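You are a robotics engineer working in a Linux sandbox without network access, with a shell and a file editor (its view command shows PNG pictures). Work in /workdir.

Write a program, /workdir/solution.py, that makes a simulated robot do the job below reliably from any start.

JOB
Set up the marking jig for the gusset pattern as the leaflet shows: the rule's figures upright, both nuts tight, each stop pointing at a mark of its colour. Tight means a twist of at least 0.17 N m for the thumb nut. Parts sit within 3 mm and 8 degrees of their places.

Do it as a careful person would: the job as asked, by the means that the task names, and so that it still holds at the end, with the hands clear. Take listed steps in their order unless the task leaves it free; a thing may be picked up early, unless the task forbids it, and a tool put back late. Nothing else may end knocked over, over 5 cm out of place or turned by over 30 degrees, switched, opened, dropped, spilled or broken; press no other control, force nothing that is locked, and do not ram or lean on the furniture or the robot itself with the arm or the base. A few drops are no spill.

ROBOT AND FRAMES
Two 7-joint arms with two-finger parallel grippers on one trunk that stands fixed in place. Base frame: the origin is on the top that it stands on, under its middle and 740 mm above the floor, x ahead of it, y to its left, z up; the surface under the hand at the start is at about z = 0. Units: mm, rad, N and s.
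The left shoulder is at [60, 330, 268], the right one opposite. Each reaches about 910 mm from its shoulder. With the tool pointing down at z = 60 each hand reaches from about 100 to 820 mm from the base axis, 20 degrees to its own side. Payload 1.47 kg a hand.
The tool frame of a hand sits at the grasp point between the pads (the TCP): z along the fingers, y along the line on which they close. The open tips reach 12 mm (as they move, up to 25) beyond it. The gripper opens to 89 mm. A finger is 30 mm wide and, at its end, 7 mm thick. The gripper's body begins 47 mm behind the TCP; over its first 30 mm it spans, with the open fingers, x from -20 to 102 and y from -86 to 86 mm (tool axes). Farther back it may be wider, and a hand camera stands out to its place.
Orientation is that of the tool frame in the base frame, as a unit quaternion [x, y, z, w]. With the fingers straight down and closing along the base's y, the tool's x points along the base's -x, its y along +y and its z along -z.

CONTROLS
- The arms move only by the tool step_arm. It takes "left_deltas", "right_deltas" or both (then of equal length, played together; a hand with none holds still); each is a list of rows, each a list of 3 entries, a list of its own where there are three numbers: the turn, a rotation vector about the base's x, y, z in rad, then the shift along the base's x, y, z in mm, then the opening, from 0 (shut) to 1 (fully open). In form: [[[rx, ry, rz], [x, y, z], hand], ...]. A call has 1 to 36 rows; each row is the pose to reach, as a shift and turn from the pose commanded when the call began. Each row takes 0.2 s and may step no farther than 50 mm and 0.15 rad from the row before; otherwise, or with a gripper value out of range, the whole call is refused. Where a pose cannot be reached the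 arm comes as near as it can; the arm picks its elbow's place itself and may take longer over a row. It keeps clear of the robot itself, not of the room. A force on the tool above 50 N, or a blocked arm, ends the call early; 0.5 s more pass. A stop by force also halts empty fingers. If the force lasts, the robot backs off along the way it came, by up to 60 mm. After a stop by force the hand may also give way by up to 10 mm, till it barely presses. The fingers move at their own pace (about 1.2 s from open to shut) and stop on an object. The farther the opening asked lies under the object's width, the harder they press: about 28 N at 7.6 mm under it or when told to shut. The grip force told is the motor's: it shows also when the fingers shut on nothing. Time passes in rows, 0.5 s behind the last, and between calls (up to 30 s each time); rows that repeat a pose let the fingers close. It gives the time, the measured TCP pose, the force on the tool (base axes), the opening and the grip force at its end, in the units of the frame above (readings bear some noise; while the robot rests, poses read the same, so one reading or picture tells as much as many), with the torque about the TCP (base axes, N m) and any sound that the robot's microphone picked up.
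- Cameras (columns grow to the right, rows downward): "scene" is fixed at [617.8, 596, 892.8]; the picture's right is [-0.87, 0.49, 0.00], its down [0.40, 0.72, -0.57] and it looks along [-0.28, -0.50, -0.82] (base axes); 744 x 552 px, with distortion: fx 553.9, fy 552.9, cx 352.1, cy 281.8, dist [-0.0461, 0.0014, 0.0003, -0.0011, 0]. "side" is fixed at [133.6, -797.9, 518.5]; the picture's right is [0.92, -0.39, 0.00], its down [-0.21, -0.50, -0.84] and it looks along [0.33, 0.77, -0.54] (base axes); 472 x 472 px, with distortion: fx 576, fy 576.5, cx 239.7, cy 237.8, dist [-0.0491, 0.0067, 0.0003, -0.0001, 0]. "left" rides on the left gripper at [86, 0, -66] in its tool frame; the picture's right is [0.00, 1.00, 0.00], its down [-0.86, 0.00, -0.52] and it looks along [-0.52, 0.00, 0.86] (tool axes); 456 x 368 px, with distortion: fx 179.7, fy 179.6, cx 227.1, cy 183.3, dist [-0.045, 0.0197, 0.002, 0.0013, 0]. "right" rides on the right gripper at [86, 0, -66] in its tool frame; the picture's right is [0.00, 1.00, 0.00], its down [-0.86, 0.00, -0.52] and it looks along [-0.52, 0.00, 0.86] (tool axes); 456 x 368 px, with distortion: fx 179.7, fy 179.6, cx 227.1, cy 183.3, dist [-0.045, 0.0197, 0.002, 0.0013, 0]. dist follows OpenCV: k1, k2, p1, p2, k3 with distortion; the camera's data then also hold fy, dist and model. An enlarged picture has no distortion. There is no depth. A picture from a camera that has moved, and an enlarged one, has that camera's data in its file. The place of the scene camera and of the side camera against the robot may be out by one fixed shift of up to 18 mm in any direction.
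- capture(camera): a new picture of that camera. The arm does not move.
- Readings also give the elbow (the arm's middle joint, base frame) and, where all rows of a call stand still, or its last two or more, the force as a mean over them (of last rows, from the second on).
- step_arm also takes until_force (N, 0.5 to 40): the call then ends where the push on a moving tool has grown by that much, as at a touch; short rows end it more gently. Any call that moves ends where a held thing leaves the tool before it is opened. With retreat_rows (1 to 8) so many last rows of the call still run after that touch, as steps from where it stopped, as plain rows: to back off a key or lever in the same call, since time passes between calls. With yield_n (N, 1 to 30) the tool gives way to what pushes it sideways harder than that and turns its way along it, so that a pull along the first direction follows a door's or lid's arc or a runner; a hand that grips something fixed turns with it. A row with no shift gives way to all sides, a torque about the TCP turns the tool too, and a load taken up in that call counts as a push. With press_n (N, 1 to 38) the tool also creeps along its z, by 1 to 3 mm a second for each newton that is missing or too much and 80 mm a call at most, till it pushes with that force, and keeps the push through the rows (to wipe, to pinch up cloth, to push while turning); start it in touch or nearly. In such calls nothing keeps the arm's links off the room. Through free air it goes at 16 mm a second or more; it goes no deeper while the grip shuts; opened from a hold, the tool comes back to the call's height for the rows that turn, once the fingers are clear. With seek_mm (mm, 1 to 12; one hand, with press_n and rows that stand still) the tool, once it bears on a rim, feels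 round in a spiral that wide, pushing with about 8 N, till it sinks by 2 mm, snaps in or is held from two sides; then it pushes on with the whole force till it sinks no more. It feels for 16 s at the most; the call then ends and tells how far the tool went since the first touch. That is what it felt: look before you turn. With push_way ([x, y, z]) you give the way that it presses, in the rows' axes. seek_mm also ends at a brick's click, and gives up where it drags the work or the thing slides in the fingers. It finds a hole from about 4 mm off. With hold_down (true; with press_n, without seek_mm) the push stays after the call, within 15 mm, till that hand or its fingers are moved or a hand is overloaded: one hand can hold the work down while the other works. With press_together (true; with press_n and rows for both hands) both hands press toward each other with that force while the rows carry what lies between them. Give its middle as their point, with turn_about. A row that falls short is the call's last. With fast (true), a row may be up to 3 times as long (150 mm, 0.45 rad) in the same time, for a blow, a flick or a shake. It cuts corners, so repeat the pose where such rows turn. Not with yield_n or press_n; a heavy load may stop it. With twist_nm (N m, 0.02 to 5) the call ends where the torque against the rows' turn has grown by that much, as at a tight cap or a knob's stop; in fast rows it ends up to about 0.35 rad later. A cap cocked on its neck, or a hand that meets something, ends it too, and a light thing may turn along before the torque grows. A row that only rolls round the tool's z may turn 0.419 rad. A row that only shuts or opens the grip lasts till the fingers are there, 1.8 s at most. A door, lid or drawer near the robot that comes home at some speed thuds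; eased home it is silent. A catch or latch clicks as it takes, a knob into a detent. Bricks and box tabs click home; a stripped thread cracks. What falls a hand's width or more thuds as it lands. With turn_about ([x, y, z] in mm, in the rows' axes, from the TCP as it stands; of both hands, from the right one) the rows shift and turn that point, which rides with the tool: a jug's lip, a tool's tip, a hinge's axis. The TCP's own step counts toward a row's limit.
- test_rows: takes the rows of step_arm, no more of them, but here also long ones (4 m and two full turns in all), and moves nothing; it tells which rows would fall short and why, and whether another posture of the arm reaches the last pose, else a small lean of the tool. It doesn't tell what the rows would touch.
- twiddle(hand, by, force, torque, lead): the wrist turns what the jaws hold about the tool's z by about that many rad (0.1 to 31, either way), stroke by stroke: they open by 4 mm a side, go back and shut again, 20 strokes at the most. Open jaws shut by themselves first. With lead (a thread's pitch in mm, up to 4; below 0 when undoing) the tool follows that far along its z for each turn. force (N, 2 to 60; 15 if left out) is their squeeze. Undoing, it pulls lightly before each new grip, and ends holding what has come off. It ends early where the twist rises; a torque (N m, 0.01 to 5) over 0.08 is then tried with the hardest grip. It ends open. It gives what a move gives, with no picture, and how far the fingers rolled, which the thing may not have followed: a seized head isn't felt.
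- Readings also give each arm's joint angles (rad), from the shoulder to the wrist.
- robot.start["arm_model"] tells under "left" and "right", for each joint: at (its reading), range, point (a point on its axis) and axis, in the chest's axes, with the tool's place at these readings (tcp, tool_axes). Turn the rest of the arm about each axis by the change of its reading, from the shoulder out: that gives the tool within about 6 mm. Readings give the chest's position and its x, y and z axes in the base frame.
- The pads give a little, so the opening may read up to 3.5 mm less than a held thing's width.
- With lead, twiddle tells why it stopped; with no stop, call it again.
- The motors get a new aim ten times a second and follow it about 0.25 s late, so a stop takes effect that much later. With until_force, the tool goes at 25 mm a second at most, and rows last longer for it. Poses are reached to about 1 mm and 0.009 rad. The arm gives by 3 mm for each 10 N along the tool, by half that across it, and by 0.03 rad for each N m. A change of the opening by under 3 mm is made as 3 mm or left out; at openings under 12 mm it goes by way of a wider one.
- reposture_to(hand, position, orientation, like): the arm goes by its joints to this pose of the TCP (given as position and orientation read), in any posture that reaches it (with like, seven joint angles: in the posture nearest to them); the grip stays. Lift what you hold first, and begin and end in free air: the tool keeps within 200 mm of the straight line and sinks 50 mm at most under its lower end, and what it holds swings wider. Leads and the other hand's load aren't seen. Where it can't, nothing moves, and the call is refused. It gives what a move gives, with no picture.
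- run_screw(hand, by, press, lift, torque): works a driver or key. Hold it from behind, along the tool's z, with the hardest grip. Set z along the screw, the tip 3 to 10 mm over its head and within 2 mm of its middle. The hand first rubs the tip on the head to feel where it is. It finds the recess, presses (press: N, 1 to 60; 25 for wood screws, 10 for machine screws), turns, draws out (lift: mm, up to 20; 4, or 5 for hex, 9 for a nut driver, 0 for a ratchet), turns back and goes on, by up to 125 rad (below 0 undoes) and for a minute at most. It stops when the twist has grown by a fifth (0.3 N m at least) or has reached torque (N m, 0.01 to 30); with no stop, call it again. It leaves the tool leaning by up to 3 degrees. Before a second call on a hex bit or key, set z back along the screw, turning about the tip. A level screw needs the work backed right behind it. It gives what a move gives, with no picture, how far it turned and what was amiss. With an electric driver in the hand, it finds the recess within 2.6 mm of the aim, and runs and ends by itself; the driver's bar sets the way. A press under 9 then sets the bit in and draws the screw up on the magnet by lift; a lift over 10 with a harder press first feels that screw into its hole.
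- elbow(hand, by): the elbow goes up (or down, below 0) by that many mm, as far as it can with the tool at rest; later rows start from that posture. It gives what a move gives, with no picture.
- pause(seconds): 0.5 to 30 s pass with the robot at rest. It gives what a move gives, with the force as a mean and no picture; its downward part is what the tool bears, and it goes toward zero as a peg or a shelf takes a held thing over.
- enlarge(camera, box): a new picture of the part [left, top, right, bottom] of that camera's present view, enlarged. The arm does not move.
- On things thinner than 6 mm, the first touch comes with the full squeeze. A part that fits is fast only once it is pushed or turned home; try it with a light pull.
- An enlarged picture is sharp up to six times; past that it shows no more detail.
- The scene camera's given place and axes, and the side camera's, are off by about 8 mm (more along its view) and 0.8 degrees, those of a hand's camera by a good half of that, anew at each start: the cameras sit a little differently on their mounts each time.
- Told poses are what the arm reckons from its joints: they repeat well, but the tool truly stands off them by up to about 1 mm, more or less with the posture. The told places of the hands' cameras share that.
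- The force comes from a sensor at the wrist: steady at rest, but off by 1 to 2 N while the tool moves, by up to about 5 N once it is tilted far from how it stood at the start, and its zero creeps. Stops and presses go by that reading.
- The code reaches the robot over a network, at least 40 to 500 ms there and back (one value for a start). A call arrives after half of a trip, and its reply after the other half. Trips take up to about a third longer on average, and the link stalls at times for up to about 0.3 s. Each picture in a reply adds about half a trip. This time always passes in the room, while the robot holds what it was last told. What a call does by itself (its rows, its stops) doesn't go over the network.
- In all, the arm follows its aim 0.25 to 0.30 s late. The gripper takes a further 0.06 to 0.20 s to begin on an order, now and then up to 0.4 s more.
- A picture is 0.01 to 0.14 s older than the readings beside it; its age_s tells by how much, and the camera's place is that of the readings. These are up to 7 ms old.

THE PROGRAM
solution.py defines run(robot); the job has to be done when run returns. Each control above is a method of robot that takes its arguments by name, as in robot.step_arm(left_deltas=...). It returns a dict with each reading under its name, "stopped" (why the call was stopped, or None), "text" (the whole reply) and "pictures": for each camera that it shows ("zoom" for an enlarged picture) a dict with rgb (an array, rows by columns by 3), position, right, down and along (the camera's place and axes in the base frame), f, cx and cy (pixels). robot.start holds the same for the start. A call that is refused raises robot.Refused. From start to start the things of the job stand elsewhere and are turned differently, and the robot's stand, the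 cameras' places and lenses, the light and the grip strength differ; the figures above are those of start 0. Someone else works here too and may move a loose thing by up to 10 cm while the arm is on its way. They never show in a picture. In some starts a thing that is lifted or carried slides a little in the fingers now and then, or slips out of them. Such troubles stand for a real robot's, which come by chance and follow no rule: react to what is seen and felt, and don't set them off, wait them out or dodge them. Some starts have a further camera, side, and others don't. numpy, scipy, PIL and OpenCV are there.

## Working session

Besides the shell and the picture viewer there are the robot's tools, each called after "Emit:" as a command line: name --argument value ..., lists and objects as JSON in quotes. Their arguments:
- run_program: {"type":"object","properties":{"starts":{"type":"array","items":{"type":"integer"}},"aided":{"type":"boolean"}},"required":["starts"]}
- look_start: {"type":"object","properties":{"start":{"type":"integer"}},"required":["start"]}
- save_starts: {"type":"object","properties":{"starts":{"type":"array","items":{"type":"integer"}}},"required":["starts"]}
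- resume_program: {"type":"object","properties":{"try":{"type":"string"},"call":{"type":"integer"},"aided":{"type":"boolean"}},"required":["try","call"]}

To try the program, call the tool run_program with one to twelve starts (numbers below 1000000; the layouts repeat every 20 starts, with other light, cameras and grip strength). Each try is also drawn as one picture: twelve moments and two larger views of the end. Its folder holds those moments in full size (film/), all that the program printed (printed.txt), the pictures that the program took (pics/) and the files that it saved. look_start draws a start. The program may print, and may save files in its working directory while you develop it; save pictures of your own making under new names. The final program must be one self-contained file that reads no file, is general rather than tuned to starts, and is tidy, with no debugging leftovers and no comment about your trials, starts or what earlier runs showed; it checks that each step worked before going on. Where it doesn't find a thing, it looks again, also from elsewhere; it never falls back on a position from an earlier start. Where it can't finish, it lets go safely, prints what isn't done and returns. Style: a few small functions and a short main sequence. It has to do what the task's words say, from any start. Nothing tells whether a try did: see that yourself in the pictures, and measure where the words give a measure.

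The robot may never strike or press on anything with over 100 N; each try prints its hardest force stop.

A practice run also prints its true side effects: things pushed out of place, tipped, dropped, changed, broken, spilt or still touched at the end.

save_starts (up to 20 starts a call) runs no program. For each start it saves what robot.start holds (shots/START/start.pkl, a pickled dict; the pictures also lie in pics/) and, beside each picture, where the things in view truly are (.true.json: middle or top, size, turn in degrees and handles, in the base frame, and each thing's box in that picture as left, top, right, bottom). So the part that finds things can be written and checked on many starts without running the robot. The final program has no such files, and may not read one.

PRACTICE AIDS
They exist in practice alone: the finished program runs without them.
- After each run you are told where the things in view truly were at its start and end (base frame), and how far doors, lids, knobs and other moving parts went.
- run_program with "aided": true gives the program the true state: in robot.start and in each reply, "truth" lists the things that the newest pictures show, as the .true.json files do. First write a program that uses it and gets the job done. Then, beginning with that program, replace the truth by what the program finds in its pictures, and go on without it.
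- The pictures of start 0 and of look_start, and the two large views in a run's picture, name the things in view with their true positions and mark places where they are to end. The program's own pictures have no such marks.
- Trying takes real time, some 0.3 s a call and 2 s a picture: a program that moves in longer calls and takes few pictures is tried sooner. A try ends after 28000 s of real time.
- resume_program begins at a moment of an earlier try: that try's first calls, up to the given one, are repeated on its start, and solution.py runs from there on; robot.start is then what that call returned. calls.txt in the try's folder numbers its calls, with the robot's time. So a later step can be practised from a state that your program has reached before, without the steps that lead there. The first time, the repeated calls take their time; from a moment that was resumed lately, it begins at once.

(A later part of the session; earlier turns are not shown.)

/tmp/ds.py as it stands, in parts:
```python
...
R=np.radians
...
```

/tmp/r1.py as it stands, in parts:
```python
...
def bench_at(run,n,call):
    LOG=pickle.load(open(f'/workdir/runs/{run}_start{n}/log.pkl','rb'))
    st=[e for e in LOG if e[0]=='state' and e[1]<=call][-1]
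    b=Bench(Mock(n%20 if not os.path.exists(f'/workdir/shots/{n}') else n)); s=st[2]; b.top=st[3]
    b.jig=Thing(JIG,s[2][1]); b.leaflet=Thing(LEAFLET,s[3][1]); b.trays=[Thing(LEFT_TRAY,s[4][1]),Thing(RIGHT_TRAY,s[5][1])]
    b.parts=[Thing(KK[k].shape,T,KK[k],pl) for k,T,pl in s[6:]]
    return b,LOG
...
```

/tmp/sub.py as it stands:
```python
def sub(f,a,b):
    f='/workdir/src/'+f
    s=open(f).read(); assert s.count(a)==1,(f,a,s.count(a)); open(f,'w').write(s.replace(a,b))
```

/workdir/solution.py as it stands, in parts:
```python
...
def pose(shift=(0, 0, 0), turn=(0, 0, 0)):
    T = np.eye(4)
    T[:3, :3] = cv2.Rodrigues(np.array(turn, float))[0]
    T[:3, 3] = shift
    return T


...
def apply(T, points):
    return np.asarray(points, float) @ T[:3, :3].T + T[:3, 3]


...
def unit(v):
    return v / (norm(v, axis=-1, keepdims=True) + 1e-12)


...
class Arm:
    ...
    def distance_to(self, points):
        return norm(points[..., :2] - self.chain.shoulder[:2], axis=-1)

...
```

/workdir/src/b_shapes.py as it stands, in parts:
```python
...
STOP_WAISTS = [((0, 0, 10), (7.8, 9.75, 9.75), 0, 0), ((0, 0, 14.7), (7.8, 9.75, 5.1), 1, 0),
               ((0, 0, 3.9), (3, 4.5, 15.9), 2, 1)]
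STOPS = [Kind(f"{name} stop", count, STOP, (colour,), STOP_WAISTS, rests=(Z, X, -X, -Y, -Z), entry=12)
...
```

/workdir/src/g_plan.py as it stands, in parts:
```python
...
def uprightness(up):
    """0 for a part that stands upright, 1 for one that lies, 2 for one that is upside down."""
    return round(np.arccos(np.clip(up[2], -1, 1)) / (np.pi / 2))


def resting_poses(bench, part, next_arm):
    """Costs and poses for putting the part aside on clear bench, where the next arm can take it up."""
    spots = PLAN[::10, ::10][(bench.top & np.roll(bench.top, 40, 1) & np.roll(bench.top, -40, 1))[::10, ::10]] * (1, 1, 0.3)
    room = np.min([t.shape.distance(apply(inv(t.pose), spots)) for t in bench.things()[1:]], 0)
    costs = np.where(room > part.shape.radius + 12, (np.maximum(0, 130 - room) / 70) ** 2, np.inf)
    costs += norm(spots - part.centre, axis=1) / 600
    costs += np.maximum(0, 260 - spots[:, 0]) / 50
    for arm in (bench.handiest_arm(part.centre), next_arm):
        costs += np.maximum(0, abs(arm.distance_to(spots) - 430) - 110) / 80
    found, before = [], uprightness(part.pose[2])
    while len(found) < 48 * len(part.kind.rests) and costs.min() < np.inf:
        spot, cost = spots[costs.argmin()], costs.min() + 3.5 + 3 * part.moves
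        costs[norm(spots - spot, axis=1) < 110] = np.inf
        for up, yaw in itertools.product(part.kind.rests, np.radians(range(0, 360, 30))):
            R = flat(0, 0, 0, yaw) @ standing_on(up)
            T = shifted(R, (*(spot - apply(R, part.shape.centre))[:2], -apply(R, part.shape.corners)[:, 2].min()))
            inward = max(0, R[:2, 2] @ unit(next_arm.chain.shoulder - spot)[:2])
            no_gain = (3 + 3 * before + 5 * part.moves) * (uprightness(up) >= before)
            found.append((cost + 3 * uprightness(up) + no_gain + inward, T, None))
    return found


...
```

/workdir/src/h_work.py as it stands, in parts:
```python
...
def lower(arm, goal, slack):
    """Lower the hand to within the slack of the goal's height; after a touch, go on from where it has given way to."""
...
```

View /tmp/m.png

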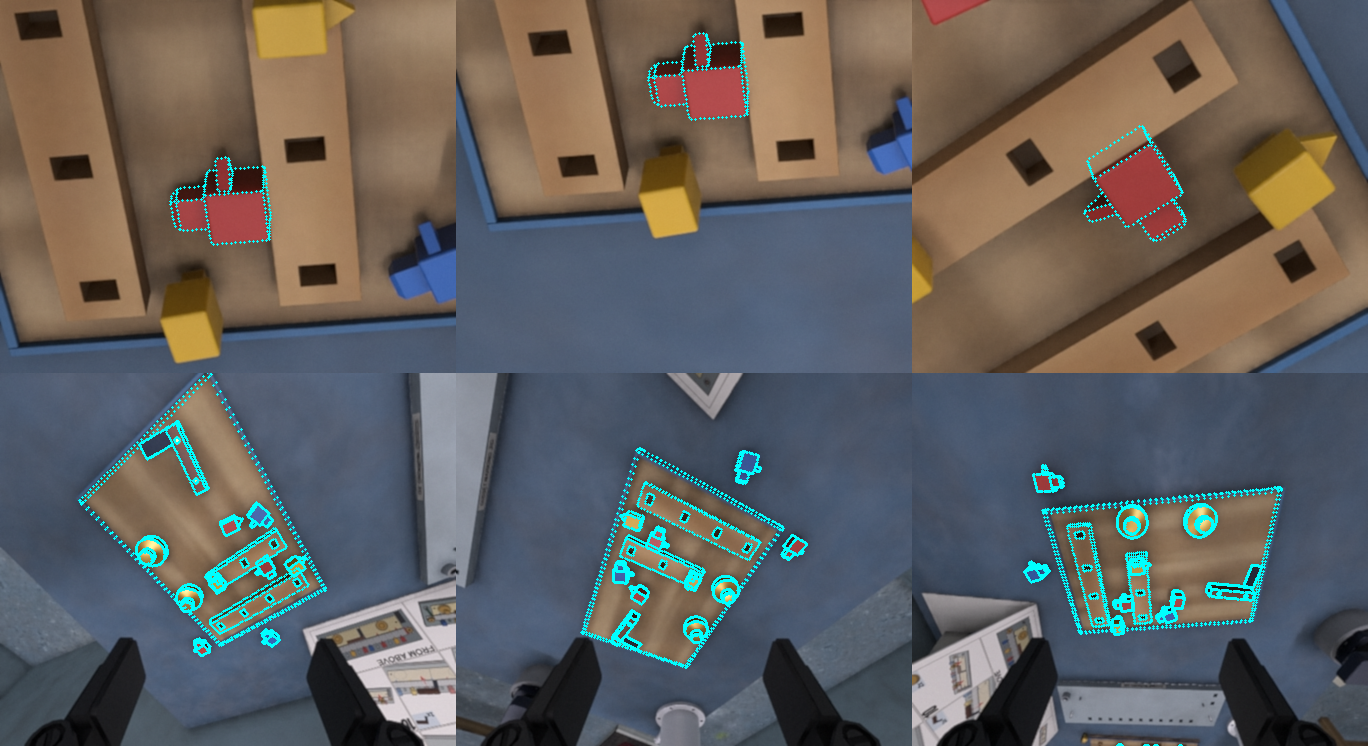

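```bash
cd /workdir; export OMP_NUM_THREADS=1 OPENBLAS_NUM_THREADS=1; cat > /tmp/e1.py <<'E'
import sys; sys.path.insert(0,'/tmp')
from sub import sub
sub('b_shapes.py','''               ((0, 0, 3.9), (3, 4.5, 15.9), 2, 1)]''','''               ((0, 0, 3.9), (3, 4.5, 15.9), 2, 1), ((0, -4.5, 6.9), (3.2, 14.25, 2.1), 1, 2)]''')
E
python /tmp/e1.py
(python /tmp/p1.py 5 6 7 8 > /tmp/o1.txt 2>&1 &) ; python /tmp/p1.py 3 18 2 > /tmp/o2.txt 2>&1; sleep 40; cat /tmp/o1.txt /tmp/o2.txt | grep -v "lean  0>  0.*SEAT" | grep -v "lean 10> 10.*SEAT"
```

```text
== start 5 [399.  21.] -90
  nut         l up   8 w 24.0 gc-0.0 lean  8>  0 str 0.0 0.0 tight 0.3 0.0 SEAT 0.6s
  red stop    r up  90 w 19.5 gc1.5 lean 40> 50 str 0.4 1.0 tight 1.8 0.9 SEAT 4.8s
  yellow stop l up  42 w 19.5 gc0.7 lean 32> 10 str 0.1 0.1 tight 0.3 0.0 SEAT 1.0s
  blue stop   r up 180 w 15.6 gc1.4 lean  0>  0 str 0.1 0.1 tight 0.3 0.0 rest [ 606. -304.   20.] up180 19.8s
  blue stop   r up 180 w 15.6 gc0.1 lean  0>  0 str 0.0 0.0 tight 0.3 0.0 rest [ 604. -405.   20.] up180 10.6s
  blue stop   r up 180 w 15.6 gc1.4 lean 30> 60 str 0.0 0.5 tight 1.7 0.1 rest [ 584. -304.   10.] up90 6.2s
  blue stop   r up  90 w 15.6 gc0.1 lean  0>  0 str 0.0 0.0 tight 0.3 0.0 rest [ 604. -396.   10.] up90 4.9s
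  blue stop   r up  90 w 15.6 gc1.4 lean 30> 60 str 0.0 2.6 tight 1.7 0.0 SEAT 0.6s
  legs 19 rows [423, 475]
== start 6 [328.  37.] -157
  nut         l up  12 w 24.0 gc0.2 lean 12>  0 str 0.2 0.0 tight 0.3 0.0 SEAT 0.7s
  fence       r up  14 w 21.5 gc0.5 lean 14>  0 str 0.1 0.1 tight 0.3 0.0 SEAT 0.9s
  red stop    l up  44 w 19.5 gc0.9 lean 34> 10 str 0.0 0.0 tight 0.3 0.0 SEAT 1.2s
  red stop    r up  90 w 15.6 gc1.4 lean 30> 60 str 0.1 1.4 tight 1.5 0.0 SEAT 1.7s
  legs 15 rows [417, 276]
== start 7 [ 329. -156.] 169
  nut         r up  10 w 24.0 gc0.2 lean 10>  0 str 0.1 0.1 tight 0.3 0.0 SEAT 1.1s
  red stop    r up  90 w 19.5 gc0.6 lean  0>  0 str 0.0 0.0 tight 0.4 0.0 rest [458. -22.   8.] up90 1.6s
  red stop    r up  90 w 19.5 gc1.6 lean 40> 50 str 0.5 0.0 tight 0.3 0.0 rest [364. -15.  12.] up0 3.4s
  yellow stop r up 180 w 15.6 gc1.4 lean 30> 60 str 0.7 0.6 tight 0.7 0.4 rest [462. -17.  10.] up90 17.8s
  yellow stop r up  90 w 15.6 gc1.0 lean 40> 50 str 0.3 0.0 tight 0.3 0.2 rest [359. -20.  12.] up0 3.0s
  legs 19 rows [242, 793]
== start 8 [329.  70.] -120
  fence       r up  23 w 21.5 gc1.1 lean  7> 30 str 0.1 0.3 tight 0.3 0.0 SEAT 0.5s
  red stop    l up 180 w 15.6 gc2.0 lean 30> 60 str 0.2 0.7 tight 1.6 0.2 rest [421. -62.  10.] up90 14.8s
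  red stop    l up  90 w 15.6 gc0.1 lean  0>  0 str 0.0 0.0 tight 0.3 0.0 rest [446.  23.  10.] up90 3.1s
  red stop    r up  90 w 15.6 gc1.4 lean 30> 60 str 1.6 1.1 tight 1.7 0.0 SEAT 1.1s
  legs 17 rows [572, 356]
== start 3 [364. 259.] 2
  nut         l up   0 w 24.0 gc0.0 lean  0>  0 str 0.0 0.0 tight 0.3 0.0 rest [324. 100.   0.] up0 1.2s
  fence       l up   0 w 55.5 gc0.8 lean 20> 20 str 0.1 1.0 tight 0.3 0.0 SEAT 1.1s
  red stop    r up  90 w 19.5 gc1.3 lean 30> 60 str 0.0 0.8 tight 0.9 0.0 rest [324.  95.  12.] up0 11.1s
  yellow stop r up   0 w 15.6 gc0.1 lean  0>  0 str 0.0 0.0 tight 0.3 0.0 rest [320. 102.  12.] up0 58.1s
  red stop    r up  90 w 28.5 gc2.1 lean  0>  0 str 0.0 0.0 tight 0.3 0.0 rest [402. 106.   8.] up90 26.6s
  red stop    l up  90 w 19.5 gc1.7 lean 40> 50 str 0.1 0.5 tight 0.5 0.0 rest [508. 118.  12.] up0 7.0s
  blue stop   l up  90 w 19.5 gc1.6 lean 40> 50 str 0.3 0.0 tight 0.3 0.0 rest [324. 105.  12.] up0 5.9s
  blue stop   r up  90 w 31.8 gc1.0 lean  0>  0 str 0.0 0.0 tight 0.3 0.0 rest [320. 105.   8.] up90 3.8s
  blue stop   r up  90 w 19.5 gc1.5 lean 50> 40 str 0.0 0.3 tight 0.3 0.0 rest [406. 104.  12.] up0 6.0s
  legs 23 rows [597, 600]
== start 18 [361.  89.] -177
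  nut         l up  26 w 24.0 gc0.2 lean 26>  0 str 0.0 0.0 tight 0.3 0.0 SEAT 0.4s
  blue stop   r up  90 w 19.5 gc1.6 lean 40> 50 str 0.4 0.0 tight 0.3 0.0 rest [ 424. -335.   12.] up0 6.1s
  try square  r up   2 w 13.2 gc0.1 lean  2>  0 str 0.4 0.0 tight 0.3 0.0 SEAT 0.3s
  legs 16 rows [500, 317]
== start 2 [333. 148.] 155
  nut         l up  90 w 24.0 gc1.5 lean 30> 60 str 0.0 0.3 tight 0.3 1.1 rest [604. 400.   0.] up0 7.2s
  fence       l up  84 w 17.7 gc1.1 lean  8>  0 str 1.0 0.0 tight 0.6 0.0 rest [484. 263.  11.] up90 6.1s
  fence       r up  90 w 55.5 gc1.7 lean 30> 60 str 0.2 0.5 tight 0.3 0.2 SEAT 0.9s
  yellow stop r up 180 w 15.6 gc2.0 lean 60> 30 str 1.1 0.0 tight 1.1 1.7 rest [261. -18.  10.] up90 18.1s
  yellow stop l up  90 w 15.6 gc1.4 lean 30> 60 str 0.1 2.6 tight 1.7 0.0 SEAT 1.4s
  pencil      r up   0 w  7.4 gc-0.0 lean 20> 20 str 0.1 0.1 tight 0.3 0.0 SEAT 1.3s
  legs 18 rows [524, 485]
```

```bash
cd /workdir; export OMP_NUM_THREADS=1 OPENBLAS_NUM_THREADS=1; cat > /tmp/e1.py <<'E'
import sys; sys.path.insert(0,'/tmp')
from sub import sub
sub('g_plan.py','''abs(arm.distance_to(spots) - 430) - 110) / 80''','''abs(arm.distance_to(spots) - 400) - 70) / 80''')
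sub('g_plan.py','''            inward = max(0, R[:2, 2] @ unit(next_arm.chain.shoulder - spot)[:2])
''','''            inward = max(0, apply(R, Z if uprightness(up) < 2 else -Y) @ unit((next_arm.chain.shoulder - spot) * (1, 1, 0)))
''')
E
python /tmp/e1.py; cat src/*.py > solution.py; python -c "import solution"
```

```text
(no output)
```

Emit:
run_program --starts '[1,2,3,4,5,7,8,10,11,14,16,18]' --aided true

```text
start 1: the program ran to its end; ended at 629 s after 268 calls; force stops 0; side effects: none; picture: runs/016_start1/film.png
truly, at the start (base frame, mm): marking jig middle [336.0, 23.0, 18.0], turned 24.0 degrees; gusset pattern middle [408.0, 445.0, 22.0], turned -5.0 degrees; inch rule middle [402.0, 367.0, 23.0], turned -5.0 degrees; end fence middle [378.0, 309.0, 24.0], turned -95.0 degrees; short pencil middle [288.0, 316.0, 61.0], turned -95.0 degrees; try square middle [239.0, -220.0, 17.0], turned -123.0 degrees; brass weight middle [212.0, -345.0, 25.0], turned -108.0 degrees; brass weight middle [321.0, -311.0, 25.0], turned -49.0 degrees; red notch stop middle [383.0, -304.0, 25.0], turned -108.0 degrees; yellow notch stop middle [545.0, -202.0, 16.0], turned 175.0 degrees; red notch stop middle [425.0, -422.0, 25.0], turned -108.0 degrees; blue notch stop middle [442.0, -251.0, 23.0], turned -23.0 degrees; red notch stop middle [601.0, -336.0, 8.0], turned -66.0 degrees; yellow notch stop middle [394.0, -390.0, 23.0], turned -34.0 degrees; blue notch stop middle [440.0, -375.0, 25.0], turned -108.0 degrees; thumb nut middle [482.0, 298.0, 15.0], turned 41.0 degrees
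truly, at the end (base frame, mm): marking jig middle [336.0, 25.0, 18.0], turned 23.0 degrees; gusset pattern middle [408.0, 445.0, 22.0], turned -5.0 degrees; inch rule middle [327.0, 46.0, 22.0], turned 23.0 degrees; end fence middle [378.0, 309.0, 24.0], turned -95.0 degrees; short pencil middle [288.0, 316.0, 61.0], turned -95.0 degrees; try square middle [239.0, -220.0, 17.0], turned -123.0 degrees; brass weight middle [212.0, -345.0, 25.0], turned -108.0 degrees; brass weight middle [321.0, -311.0, 25.0], turned -49.0 degrees; red notch stop middle [383.0, -304.0, 25.0], turned -108.0 degrees; yellow notch stop middle [545.0, -202.0, 16.0], turned 175.0 degrees; red notch stop middle [425.0, -422.0, 25.0], turned -108.0 degrees; blue notch stop middle [442.0, -251.0, 23.0], turned -23.0 degrees; red notch stop middle [601.0, -336.0, 8.0], turned -66.0 degrees; yellow notch stop middle [394.0, -390.0, 23.0], turned -34.0 degrees; blue notch stop middle [440.0, -375.0, 25.0], turned -108.0 degrees; thumb nut middle [172.0, -18.0, 30.0], turned -97.0 degrees
Trying again: the left hand was stopped on its way.
Not done: the nut is not where it was expected. Still to be fitted: pattern, pencil, fence, try square, weight, red stop, yellow stop, blue stop, nut.

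start 2: the program ran to its end; ended at 1597 s after 882 calls; force stops 0; side effects: none; picture: runs/016_start2/film.png
truly, at the start (base frame, mm): marking jig middle [332.0, 148.0, 18.0], turned 155.0 degrees; gusset pattern middle [364.0, 541.0, 22.0], turned -9.0 degrees; inch rule middle [352.0, 464.0, 23.0], turned -9.0 degrees; end fence middle [275.0, 394.0, 21.0], turned 81.0 degrees; short pencil middle [234.0, 422.0, 61.0], turned -99.0 degrees; try square middle [226.0, -222.0, 17.0], turned -81.0 degrees; brass weight middle [236.0, -322.0, 25.0], turned -81.0 degrees; brass weight middle [316.0, -269.0, 25.0], turned 74.0 degrees; red notch stop middle [326.0, -213.0, 23.0], turned -74.0 degrees; yellow notch stop middle [437.0, -89.0, 16.0], turned -148.0 degrees; red notch stop middle [445.0, -318.0, 23.0], turned 53.0 degrees; blue notch stop middle [362.0, -160.0, 25.0], turned -81.0 degrees; red notch stop middle [546.0, -150.0, 16.0], turned 104.0 degrees; yellow notch stop middle [378.0, -259.0, 25.0], turned -81.0 degrees; blue notch stop middle [453.0, -247.0, 25.0], turned -81.0 degrees; thumb nut middle [383.0, 355.0, 12.0], turned 171.0 degrees
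truly, at the end (base frame, mm): marking jig middle [332.0, 148.0, 18.0], turned 155.0 degrees; gusset pattern middle [342.0, 168.0, 21.0], turned 155.0 degrees; inch rule middle [323.0, 127.0, 22.0], turned 155.0 degrees; end fence middle [499.0, 114.0, 23.0], turned 155.0 degrees; short pencil middle [196.0, 262.0, 60.0], turned -107.0 degrees; try square middle [306.0, 183.0, 32.0], turned 155.0 degrees; brass weight middle [246.0, 219.0, 40.0], turned -121.0 degrees; brass weight middle [422.0, 136.0, 40.0], turned 49.0 degrees; red notch stop middle [358.0, 83.0, 24.0], turned 155.0 degrees; yellow notch stop middle [243.0, 138.0, 24.0], turned 155.0 degrees; red notch stop middle [288.0, 116.0, 24.0], turned 155.0 degrees; blue notch stop middle [197.0, 159.0, 24.0], turned 155.0 degrees; red notch stop middle [427.0, 50.0, 24.0], turned 155.0 degrees; yellow notch stop middle [404.0, 61.0, 24.0], turned 154.0 degrees; blue notch stop middle [312.0, 105.0, 24.0], turned 155.0 degrees; thumb nut middle [170.0, 199.0, 30.0], turned 62.0 degrees
Trying again: the yellow stop has slipped.
The jig is set up.

start 3: the program ran to its end; ended at 2032 s after 970 calls; force stops 0; side effects: none; picture: runs/016_start3/film.png
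truly, at the start (base frame, mm): marking jig middle [363.0, 258.0, 18.0], turned 2.0 degrees; gusset pattern middle [337.0, 600.0, 22.0], turned 0.0 degrees; inch rule middle [336.0, 522.0, 23.0], turned 0.0 degrees; end fence middle [316.0, 462.0, 24.0], turned -90.0 degrees; short pencil middle [226.0, 462.0, 61.0], turned -90.0 degrees; try square middle [248.0, -90.0, 17.0], turned 0.0 degrees; brass weight middle [418.0, -167.0, 25.0], turned 116.0 degrees; brass weight middle [325.0, -177.0, 25.0], turned 9.0 degrees; red notch stop middle [337.0, -51.0, 23.0], turned 180.0 degrees; yellow notch stop middle [429.0, 12.0, 23.0], turned -162.0 degrees; red notch stop middle [529.0, -209.0, 8.0], turned 6.0 degrees; blue notch stop middle [349.0, -16.0, 15.0], turned 4.0 degrees; red notch stop middle [424.0, -35.0, 15.0], turned -15.0 degrees; yellow notch stop middle [402.0, -109.0, 25.0], turned -80.0 degrees; blue notch stop middle [564.0, -78.0, 8.0], turned 67.0 degrees; thumb nut middle [406.0, 461.0, 20.0], turned -90.0 degrees
truly, at the end (base frame, mm): marking jig middle [363.0, 258.0, 18.0], turned 2.0 degrees; gusset pattern middle [365.0, 235.0, 21.0], turned 3.0 degrees; inch rule middle [362.0, 281.0, 22.0], turned 2.0 degrees; end fence middle [200.0, 211.0, 23.0], turned -178.0 degrees; short pencil middle [227.0, 462.0, 61.0], turned -90.0 degrees; try square middle [244.0, -91.0, 17.0], turned 0.0 degrees; brass weight middle [415.0, -166.0, 25.0], turned 116.0 degrees; brass weight middle [323.0, -177.0, 25.0], turned 9.0 degrees; red notch stop middle [235.0, 300.0, 24.0], turned 3.0 degrees; yellow notch stop middle [424.0, 11.0, 23.0], turned -153.0 degrees; red notch stop middle [310.0, 303.0, 24.0], turned 2.0 degrees; blue notch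 stop middle [345.0, -17.0, 15.0], turned 4.0 degrees; red notch stop middle [284.0, 79.0, 16.0], turned 0.0 degrees; yellow notch stop middle [399.0, -109.0, 25.0], turned -79.0 degrees; blue notch stop middle [564.0, -78.0, 8.0], turned 67.0 degrees; thumb nut middle [194.0, 274.0, 30.0], turned -58.0 degrees
Trying again: the fingers don't get around the red stop.
Trying again: something is in the way of the red stop.
Trying again: the fingers don't get around the red stop.
Trying again: the fingers don't get around the red stop.
Trying again: the fingers don't get around the red stop.
Trying again: the fingers missed the red stop.
Trying again: the fingers don't get around the red stop.
Trying again: the fingers don't get around the red stop.
Trying again: the fingers don't get around the red stop.
Trying again: the fingers missed the red stop.
Trying again: the fingers missed the red stop.
Not done: the red stop could not be fitted. Still to be fitted: pencil, try square, weight, red stop, yellow stop, blue stop.

start 4: the program ran to its end; ended at 1804 s after 829 calls; force stops 0; side effects: none; picture: runs/016_start4/film.png
truly, at the start (base frame, mm): marking jig middle [316.0, 20.0, 18.0], turned -96.0 degrees; gusset pattern middle [332.0, 435.0, 22.0], turned 5.0 degrees; inch rule middle [339.0, 357.0, 23.0], turned 5.0 degrees; end fence middle [267.0, 291.0, 18.0], turned 172.0 degrees; short pencil middle [235.0, 287.0, 61.0], turned -85.0 degrees; try square middle [220.0, -309.0, 17.0], turned -146.0 degrees; brass weight middle [275.0, -422.0, 25.0], turned 52.0 degrees; brass weight middle [378.0, -401.0, 25.0], turned -107.0 degrees; red notch stop middle [323.0, -305.0, 23.0], turned -102.0 degrees; yellow notch stop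 middle [445.0, -234.0, 25.0], turned -81.0 degrees; red notch stop middle [442.0, -443.0, 16.0], turned 73.0 degrees; blue notch stop middle [370.0, -246.0, 25.0], turned -81.0 degrees; red notch stop middle [486.0, -297.0, 23.0], turned -80.0 degrees; yellow notch stop middle [443.0, -359.0, 23.0], turned 143.0 degrees; blue notch stop middle [547.0, -367.0, 16.0], turned 139.0 degrees; thumb nut middle [414.0, 304.0, 20.0], turned -85.0 degrees
truly, at the end (base frame, mm): marking jig middle [316.0, 20.0, 18.0], turned -96.0 degrees; gusset pattern middle [293.0, 22.0, 21.0], turned -96.0 degrees; inch rule middle [339.0, 18.0, 22.0], turned -96.0 degrees; end fence middle [292.0, 188.0, 23.0], turned 84.0 degrees; short pencil middle [254.0, -146.0, 60.0], turned 126.0 degrees; try square middle [291.0, -15.0, 32.0], turned -95.0 degrees; brass weight middle [279.0, -85.0, 40.0], turned 106.0 degrees; brass weight middle [298.0, 108.0, 40.0], turned -39.0 degrees; red notch stop middle [375.0, 142.0, 24.0], turned -96.0 degrees; yellow notch stop middle [356.0, -60.0, 24.0], turned -96.0 degrees; red notch stop middle [361.0, -10.0, 24.0], turned -96.0 degrees; blue notch stop middle [350.0, -110.0, 24.0], turned -95.0 degrees; red notch stop middle [368.0, 66.0, 24.0], turned -95.0 degrees; yellow notch stop middle [373.0, 117.0, 24.0], turned -95.0 degrees; blue notch stop middle [363.0, 16.0, 24.0], turned -96.0 degrees; thumb nut middle [322.0, -149.0, 30.0], turned 141.0 degrees
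Trying again: the pencil is not where it was expected.
The jig is set up.

start 5: the program ran to its end; ended at 2083 s after 973 calls; force stops 0; side effects: none; picture: runs/016_start5/film.png
truly, at the start (base frame, mm): marking jig middle [400.0, 20.0, 18.0], turned -90.0 degrees; gusset pattern middle [372.0, 435.0, 22.0], turned -3.0 degrees; inch rule middle [369.0, 358.0, 23.0], turned -3.0 degrees; end fence middle [346.0, 298.0, 24.0], turned -93.0 degrees; short pencil middle [256.0, 302.0, 61.0], turned -93.0 degrees; try square middle [314.0, -347.0, 17.0], turned 14.0 degrees; brass weight middle [215.0, -308.0, 25.0], turned 50.0 degrees; brass weight middle [348.0, -411.0, 25.0], turned 86.0 degrees; red notch stop middle [392.0, -318.0, 25.0], turned -79.0 degrees; yellow notch stop middle [486.0, -245.0, 21.0], turned 11.0 degrees; red notch stop middle [442.0, -403.0, 15.0], turned -170.0 degrees; blue notch stop middle [410.0, -245.0, 23.0], turned -45.0 degrees; red notch stop middle [433.0, -282.0, 23.0], turned -85.0 degrees; yellow notch stop middle [401.0, -367.0, 25.0], turned -79.0 degrees; blue notch stop middle [550.0, -377.0, 16.0], turned 34.0 degrees; thumb nut middle [429.0, 309.0, 15.0], turned 73.0 degrees
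truly, at the end (base frame, mm): marking jig middle [400.0, 20.0, 18.0], turned -90.0 degrees; gusset pattern middle [377.0, 20.0, 21.0], turned -90.0 degrees; inch rule middle [423.0, 20.0, 22.0], turned -90.0 degrees; end fence middle [360.0, 185.0, 23.0], turned -90.0 degrees; short pencil middle [355.0, -152.0, 60.0], turned 1.0 degrees; try square middle [379.0, -16.0, 32.0], turned -89.0 degrees; brass weight middle [373.0, 105.0, 40.0], turned 111.0 degrees; brass weight middle [373.0, -87.0, 40.0], turned 174.0 degrees; red notch stop middle [447.0, 71.0, 24.0], turned -90.0 degrees; yellow notch stop middle [448.0, -56.0, 24.0], turned -90.0 degrees; red notch stop middle [447.0, -5.0, 24.0], turned -90.0 degrees; blue notch stop middle [447.0, 20.0, 24.0], turned -90.0 degrees; red notch stop middle [447.0, 147.0, 24.0], turned -90.0 degrees; yellow notch stop middle [447.0, 122.0, 24.0], turned -90.0 degrees; blue notch stop middle [447.0, -107.0, 24.0], turned -90.0 degrees; thumb nut middle [423.0, -148.0, 30.0], turned 141.0 degrees
Trying again: the fingers missed the pattern.
Trying again: the fingers missed the pattern.
Trying again: the fingers missed the pattern.
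Trying again: the fingers missed the pattern.
Trying again: the fingers missed the pattern.
Trying again: the pencil is not where it was expected.
The jig is set up.

start 7: the program ran to its end; ended at 1798 s after 903 calls; force stops 0; side effects: none; picture: runs/016_start7/film.png
truly, at the start (base frame, mm): marking jig middle [329.0, -157.0, 18.0], turned 169.0 degrees; gusset pattern middle [283.0, 193.0, 22.0], turned 18.0 degrees; inch rule middle [307.0, 119.0, 23.0], turned 18.0 degrees; end fence middle [307.0, 56.0, 24.0], turned -72.0 degrees; short pencil middle [221.0, 28.0, 61.0], turned -72.0 degrees; try square middle [273.0, -485.0, 17.0], turned -137.0 degrees; brass weight middle [433.0, -572.0, 25.0], turned -50.0 degrees; brass weight middle [266.0, -597.0, 25.0], turned -25.0 degrees; red notch stop middle [408.0, -475.0, 25.0], turned -83.0 degrees; yellow notch stop middle [479.0, -341.0, 16.0], turned 113.0 degrees; red notch stop middle [534.0, -571.0, 23.0], turned 147.0 degrees; blue notch stop middle [403.0, -425.0, 25.0], turned -83.0 degrees; red notch stop middle [577.0, -500.0, 8.0], turned -165.0 degrees; yellow notch stop middle [414.0, -524.0, 25.0], turned -83.0 degrees; blue notch stop middle [490.0, -515.0, 25.0], turned -83.0 degrees; thumb nut middle [406.0, 77.0, 15.0], turned 122.0 degrees
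truly, at the end (base frame, mm): marking jig middle [329.0, -157.0, 18.0], turned 169.0 degrees; gusset pattern middle [333.0, -134.0, 21.0], turned 169.0 degrees; inch rule middle [325.0, -179.0, 22.0], turned 169.0 degrees; end fence middle [499.0, -149.0, 23.0], turned -11.0 degrees; short pencil middle [169.0, -79.0, 60.0], turned 79.0 degrees; try square middle [295.0, -129.0, 32.0], turned 169.0 degrees; brass weight middle [418.0, -147.0, 40.0], turned 13.0 degrees; brass weight middle [228.0, -108.0, 40.0], turned 8.0 degrees; red notch stop middle [370.0, -214.0, 24.0], turned 169.0 degrees; yellow notch stop middle [246.0, -189.0, 24.0], turned 169.0 degrees; red notch stop middle [445.0, -228.0, 24.0], turned 169.0 degrees; blue notch stop middle [320.0, -203.0, 24.0], turned 169.0 degrees; red notch stop middle [295.0, -198.0, 24.0], turned 169.0 degrees; yellow notch stop middle [420.0, -223.0, 24.0], turned 169.0 degrees; blue notch stop middle [195.0, -179.0, 24.0], turned 169.0 degrees; thumb nut middle [160.0, -147.0, 30.0], turned 5.0 degrees
Trying again: the pencil is not where it was expected.
The jig is set up.

start 8: the program ran to its end; ended at 1876 s after 1034 calls; force stops 0; side effects: none; picture: runs/016_start8/film.png
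truly, at the start (base frame, mm): marking jig middle [329.0, 70.0, 18.0], turned -120.0 degrees; gusset pattern middle [351.0, 483.0, 22.0], turned 3.0 degrees; inch rule middle [355.0, 405.0, 23.0], turned 3.0 degrees; end fence middle [191.0, 336.0, 21.0], turned 42.0 degrees; short pencil middle [248.0, 340.0, 61.0], turned -87.0 degrees; try square middle [203.0, -227.0, 17.0], turned -96.0 degrees; brass weight middle [312.0, -346.0, 25.0], turned 63.0 degrees; brass weight middle [272.0, -245.0, 25.0], turned 10.0 degrees; red notch stop middle [345.0, -252.0, 25.0], turned -96.0 degrees; yellow notch stop middle [404.0, -216.0, 23.0], turned 13.0 degrees; red notch stop middle [411.0, -359.0, 25.0], turned -96.0 degrees; blue notch stop middle [351.0, -202.0, 25.0], turned -96.0 degrees; red notch stop middle [489.0, -285.0, 16.0], turned -6.0 degrees; yellow notch stop middle [340.0, -301.0, 25.0], turned -96.0 degrees; blue notch stop middle [393.0, -308.0, 23.0], turned 83.0 degrees; thumb nut middle [389.0, 328.0, 14.0], turned -113.0 degrees
truly, at the end (base frame, mm): marking jig middle [329.0, 70.0, 18.0], turned -120.0 degrees; gusset pattern middle [309.0, 81.0, 21.0], turned -120.0 degrees; inch rule middle [350.0, 59.0, 22.0], turned -120.0 degrees; end fence middle [378.0, 233.0, 23.0], turned -120.0 degrees; short pencil middle [204.0, -56.0, 60.0], turned 176.0 degrees; try square middle [292.0, 46.0, 32.0], turned -120.0 degrees; brass weight middle [252.0, -11.0, 40.0], turned 46.0 degrees; brass weight middle [350.0, 157.0, 40.0], turned -5.0 degrees; red notch stop middle [434.0, 156.0, 24.0], turned -120.0 degrees; yellow notch stop middle [421.0, 134.0, 24.0], turned -121.0 degrees; red notch stop middle [396.0, 90.0, 24.0], turned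 -120.0 degrees; blue notch stop middle [371.0, 46.0, 24.0], turned -120.0 degrees; red notch stop middle [358.0, 24.0, 24.0], turned -121.0 degrees; yellow notch stop middle [332.0, -20.0, 24.0], turned -120.0 degrees; blue notch stop middle [307.0, -63.0, 24.0], turned -120.0 degrees; thumb nut middle [265.0, -87.0, 30.0], turned 119.0 degrees
Trying again: no grasp reaches the pencil.
Trying again: no grasp reaches the pencil.
Trying again: no grasp reaches the pencil.
Trying again: no grasp reaches the pencil.
Trying again: no grasp reaches the pencil.
Trying again: no grasp reaches the pencil.
Trying again: no grasp reaches the pencil.
Trying again: no grasp reaches the pencil.
Trying again: no grasp reaches the pencil.
Trying again: no grasp reaches the pencil.
Trying again: no grasp reaches the pencil.
Trying again: no grasp reaches the pencil.
Not done: the pencil could not be fitted. Still to be fitted: pencil.

start 10: the program ran to its end; ended at 1870 s after 883 calls; force stops 0; side effects: none; picture: runs/016_start10/film.png
truly, at the start (base frame, mm): marking jig middle [277.0, 141.0, 18.0], turned 166.0 degrees; gusset pattern middle [351.0, 637.0, 22.0], turned -1.0 degrees; inch rule middle [350.0, 559.0, 23.0], turned -1.0 degrees; end fence middle [180.0, 504.0, 21.0], turned -136.0 degrees; short pencil middle [239.0, 500.0, 61.0], turned -91.0 degrees; try square middle [216.0, -99.0, 17.0], turned -91.0 degrees; brass weight middle [204.0, -181.0, 25.0], turned -60.0 degrees; brass weight middle [364.0, -210.0, 25.0], turned -166.0 degrees; red notch stop middle [279.0, -87.0, 23.0], turned -42.0 degrees; yellow notch stop middle [465.0, -56.0, 23.0], turned -112.0 degrees; red notch stop middle [435.0, -213.0, 25.0],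 turned -91.0 degrees; blue notch stop middle [397.0, -36.0, 20.0], turned 131.0 degrees; red notch stop middle [412.0, -107.0, 23.0], turned 124.0 degrees; yellow notch stop middle [360.0, -162.0, 25.0], turned -91.0 degrees; blue notch stop middle [507.0, -135.0, 16.0], turned 139.0 degrees; thumb nut middle [418.0, 480.0, 14.0], turned -116.0 degrees
truly, at the end (base frame, mm): marking jig middle [277.0, 141.0, 18.0], turned 166.0 degrees; gusset pattern middle [283.0, 164.0, 21.0], turned 166.0 degrees; inch rule middle [272.0, 118.0, 22.0], turned 166.0 degrees; end fence middle [447.0, 139.0, 23.0], turned -14.0 degrees; short pencil middle [121.0, 226.0, 60.0], turned 167.0 degrees; try square middle [245.0, 170.0, 32.0], turned 166.0 degrees; brass weight middle [180.0, 195.0, 40.0], turned -117.0 degrees; brass weight middle [366.0, 147.0, 40.0], turned 75.0 degrees; red notch stop middle [241.0, 101.0, 24.0], turned 166.0 degrees; yellow notch stop middle [192.0, 113.0, 24.0], turned 166.0 degrees; red notch stop middle [315.0, 82.0, 24.0], turned 166.0 degrees; blue notch stop middle [266.0, 95.0, 24.0], turned 166.0 degrees; red notch stop middle [389.0, 63.0, 24.0], turned 166.0 degrees; yellow notch stop middle [364.0, 70.0, 24.0], turned 166.0 degrees; blue notch stop middle [142.0, 126.0, 24.0], turned 166.0 degrees; thumb nut middle [108.0, 160.0, 30.0], turned 92.0 degrees
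Trying again: the left hand was stopped on its way.
The jig is set up.

start 11: the program ran to its end; ended at 968 s after 587 calls; force stops 0; side effects: none; picture: runs/016_start11/film.png
truly, at the start (base frame, mm): marking jig middle [267.0, 89.0, 18.0], turned 41.0 degrees; gusset pattern middle [352.0, 501.0, 22.0], turned -13.0 degrees; inch rule middle [334.0, 425.0, 23.0], turned -13.0 degrees; end fence middle [301.0, 371.0, 24.0], turned -103.0 degrees; short pencil middle [213.0, 392.0, 61.0], turned -103.0 degrees; try square middle [260.0, -218.0, 17.0], turned -123.0 degrees; brass weight middle [248.0, -334.0, 25.0], turned 68.0 degrees; brass weight middle [346.0, -355.0, 25.0], turned -153.0 degrees; red notch stop middle [328.0, -271.0, 23.0], turned -88.0 degrees; yellow notch stop middle [545.0, -173.0, 8.0], turned 88.0 degrees; red notch stop middle [426.0, -370.0, 23.0], turned 91.0 degrees; blue notch stop middle [414.0, -202.0, 23.0], turned 179.0 degrees; red notch stop middle [530.0, -246.0, 16.0], turned -93.0 degrees; yellow notch stop middle [374.0, -306.0, 25.0], turned -95.0 degrees; blue notch stop middle [409.0, -316.0, 15.0], turned -34.0 degrees; thumb nut middle [389.0, 351.0, 20.0], turned -103.0 degrees
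truly, at the end (base frame, mm): marking jig middle [267.0, 89.0, 18.0], turned 41.0 degrees; gusset pattern middle [352.0, 501.0, 22.0], turned -13.0 degrees; inch rule middle [252.0, 106.0, 22.0], turned 41.0 degrees; end fence middle [302.0, 371.0, 24.0], turned -103.0 degrees; short pencil middle [214.0, 391.0, 61.0], turned -103.0 degrees; try square middle [260.0, -218.0, 17.0], turned -123.0 degrees; brass weight middle [248.0, -334.0, 25.0], turned 68.0 degrees; brass weight middle [346.0, -355.0, 25.0], turned -153.0 degrees; red notch stop middle [328.0, -271.0, 23.0], turned -88.0 degrees; yellow notch stop middle [545.0, -173.0, 8.0], turned 88.0 degrees; red notch stop middle [426.0, -370.0, 23.0], turned 91.0 degrees; blue notch stop middle [414.0, -202.0, 23.0], turned 179.0 degrees; red notch stop middle [530.0, -246.0, 16.0], turned -93.0 degrees; yellow notch stop middle [374.0, -306.0, 25.0], turned -95.0 degrees; blue notch stop middle [409.0, -316.0, 15.0], turned -34.0 degrees; thumb nut middle [125.0, -4.0, 36.0], turned -136.0 degrees
Trying again: the rule did not come up.
Trying again: the nut has slipped.
Trying again: the nut has slipped.
Trying again: the nut did not come up.
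Trying again: the nut has slipped.
Trying again: the nut has slipped.
Trying again: the nut has slipped.
Trying again: the nut has slipped.
Trying again: the nut has slipped.
Trying again: the nut has slipped.
Trying again: the nut has slipped.
Trying again: the nut has slipped.
Not done: the nut could not be fitted. Still to be fitted: pattern, pencil, fence, try square, weight, red stop, yellow stop, blue stop, nut.

start 14: the program ran to its end; ended at 1924 s after 917 calls; force stops 0; side effects: none; picture: runs/016_start14/film.png
truly, at the start (base frame, mm): marking jig middle [334.0, 176.0, 18.0], turned 175.0 degrees; gusset pattern middle [376.0, 564.0, 22.0], turned 1.0 degrees; inch rule middle [379.0, 486.0, 23.0], turned 1.0 degrees; end fence middle [350.0, 388.0, 20.0], turned 46.0 degrees; short pencil middle [270.0, 423.0, 61.0], turned -89.0 degrees; try square middle [271.0, -135.0, 17.0], turned 95.0 degrees; brass weight middle [297.0, -237.0, 25.0], turned 103.0 degrees; brass weight middle [368.0, -119.0, 25.0], turned -103.0 degrees; red notch stop middle [422.0, -136.0, 25.0], turned -92.0 degrees; yellow notch stop middle [504.0, -68.0, 25.0], turned 35.0 degrees; red notch stop middle [508.0, -282.0, 13.0], turned 69.0 degrees; blue notch stop middle [422.0, -40.0, 16.0], turned -11.0 degrees; red notch stop middle [531.0, -136.0, 23.0], turned 22.0 degrees; yellow notch stop middle [420.0, -186.0, 25.0], turned -92.0 degrees; blue notch stop middle [496.0, -189.0, 25.0], turned -92.0 degrees; thumb nut middle [445.0, 405.0, 16.0], turned -69.0 degrees
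truly, at the end (base frame, mm): marking jig middle [334.0, 176.0, 18.0], turned 175.0 degrees; gusset pattern middle [337.0, 199.0, 21.0], turned 175.0 degrees; inch rule middle [332.0, 152.0, 22.0], turned 175.0 degrees; end fence middle [502.0, 202.0, 23.0], turned -5.0 degrees; short pencil middle [167.0, 234.0, 60.0], turned -63.0 degrees; try square middle [298.0, 199.0, 32.0], turned 175.0 degrees; brass weight middle [228.0, 212.0, 40.0], turned -126.0 degrees; brass weight middle [422.0, 195.0, 40.0], turned -79.0 degrees; red notch stop middle [456.0, 118.0, 24.0], turned 175.0 degrees; yellow notch stop middle [254.0, 135.0, 24.0], turned 175.0 degrees; red notch stop middle [305.0, 131.0, 24.0], turned 175.0 degrees; blue notch stop middle [203.0, 139.0, 24.0], turned 175.0 degrees; red notch stop middle [381.0, 124.0, 24.0], turned 176.0 degrees; yellow notch stop middle [432.0, 120.0, 24.0], turned 175.0 degrees; blue notch stop middle [330.0, 128.0, 24.0], turned 175.0 degrees; thumb nut middle [165.0, 167.0, 30.0], turned -4.0 degrees
Trying again: the red stop does not go in.
The jig is set up.

start 16: the program ran to its end; ended at 1672 s after 921 calls; force stops 0; side effects: none; picture: runs/016_start16/film.png
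truly, at the start (base frame, mm): marking jig middle [400.0, 170.0, 18.0], turned -90.0 degrees; gusset pattern middle [345.0, 576.0, 22.0], turned 12.0 degrees; inch rule middle [361.0, 499.0, 23.0], turned 12.0 degrees; end fence middle [353.0, 436.0, 24.0], turned -78.0 degrees; short pencil middle [265.0, 418.0, 61.0], turned -78.0 degrees; try square middle [268.0, -120.0, 17.0], turned -90.0 degrees; brass weight middle [263.0, -221.0, 25.0], turned -90.0 degrees; brass weight middle [338.0, -221.0, 25.0], turned -90.0 degrees; red notch stop middle [365.0, -152.0, 23.0], turned -176.0 degrees; yellow notch stop middle [488.0, -80.0, 25.0], turned -90.0 degrees; red notch stop middle [450.0, -275.0, 16.0], turned 88.0 degrees; blue notch stop middle [412.0, -80.0, 25.0], turned -90.0 degrees; red notch stop middle [556.0, -144.0, 16.0], turned 151.0 degrees; yellow notch stop middle [412.0, -180.0, 25.0], turned -90.0 degrees; blue notch stop middle [519.0, -184.0, 21.0], turned 0.0 degrees; thumb nut middle [473.0, 457.0, 14.0], turned 20.0 degrees
truly, at the end (base frame, mm): marking jig middle [400.0, 170.0, 18.0], turned -90.0 degrees; gusset pattern middle [378.0, 171.0, 21.0], turned -90.0 degrees; inch rule middle [423.0, 171.0, 22.0], turned -90.0 degrees; end fence middle [360.0, 335.0, 23.0], turned -90.0 degrees; short pencil middle [355.0, -2.0, 60.0], turned -172.0 degrees; try square middle [380.0, 130.0, 32.0], turned -90.0 degrees; brass weight middle [374.0, 254.0, 40.0], turned 62.0 degrees; brass weight middle [373.0, 61.0, 40.0], turned -105.0 degrees; red notch stop middle [448.0, 297.0, 24.0], turned -90.0 degrees; yellow notch stop middle [448.0, 272.0, 24.0], turned -90.0 degrees; red notch stop middle [447.0, 221.0, 24.0], turned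 -89.0 degrees; blue notch stop middle [447.0, 170.0, 24.0], turned -90.0 degrees; red notch stop middle [448.0, 145.0, 24.0], turned -90.0 degrees; yellow notch stop middle [448.0, 94.0, 24.0], turned -90.0 degrees; blue notch stop middle [448.0, 43.0, 24.0], turned -90.0 degrees; thumb nut middle [423.0, 338.0, 30.0], turned 99.0 degrees
Trying again: the nut is not where it was expected.
Trying again: the fingers missed the pattern.
Trying again: the fingers missed the pattern.
Trying again: the fingers missed the pattern.
Trying again: the red stop does not go in.
The jig is set up.

start 18: the program ran to its end; ended at 1505 s after 889 calls; force stops 0; side effects: none; picture: runs/016_start18/film.png
truly, at the start (base frame, mm): marking jig middle [361.0, 89.0, 18.0], turned -177.0 degrees; gusset pattern middle [401.0, 600.0, 22.0], turned -6.0 degrees; inch rule middle [393.0, 522.0, 23.0], turned -6.0 degrees; end fence middle [540.0, 376.0, 15.0], turned 2.0 degrees; short pencil middle [277.0, 475.0, 61.0], turned -96.0 degrees; try square middle [247.0, -101.0, 17.0], turned -104.0 degrees; brass weight middle [301.0, -227.0, 25.0], turned -75.0 degrees; brass weight middle [363.0, -239.0, 25.0], turned -2.0 degrees; red notch stop middle [361.0, -101.0, 23.0], turned -114.0 degrees; yellow notch stop middle [536.0, -54.0, 27.0], turned 116.0 degrees; red notch stop middle [452.0, -279.0, 16.0], turned -70.0 degrees; blue notch stop middle [415.0, -33.0, 8.0], turned -13.0 degrees; red notch stop middle [489.0, -130.0, 25.0], turned -90.0 degrees; yellow notch stop middle [333.0, -158.0, 23.0], turned 58.0 degrees; blue notch stop middle [489.0, -180.0, 25.0], turned -90.0 degrees; thumb nut middle [431.0, 434.0, 17.0], turned -54.0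 degrees
truly, at the end (base frame, mm): marking jig middle [361.0, 89.0, 18.0], turned -177.0 degrees; gusset pattern middle [360.0, 112.0, 21.0], turned -177.0 degrees; inch rule middle [363.0, 66.0, 22.0], turned -177.0 degrees; end fence middle [524.0, 138.0, 23.0], turned -177.0 degrees; short pencil middle [187.0, 125.0, 60.0], turned 166.0 degrees; try square middle [322.0, 107.0, 32.0], turned -177.0 degrees; brass weight middle [252.0, 110.0, 40.0], turned -143.0 degrees; brass weight middle [444.0, 121.0, 40.0], turned 17.0 degrees; red notch stop middle [415.0, 44.0, 24.0], turned -177.0 degrees; yellow notch stop middle [465.0, 48.0, 24.0], turned -177.0 degrees; red notch stop middle [338.0, 41.0, 24.0], turned -177.0 degrees; blue notch stop middle [236.0, 35.0, 24.0], turned -177.0 degrees; red notch stop middle [490.0, 49.0, 24.0], turned -177.0 degrees; yellow notch stop middle [287.0, 38.0, 24.0], turned -177.0 degrees; blue notch stop middle [364.0, 42.0, 24.0], turned -177.0 degrees; thumb nut middle [194.0, 57.0, 30.0], turned 81.0 degrees
Trying again: the fingers missed the pattern.
Not done: parts keep leaving their places. Still to be fitted: nothing.
```

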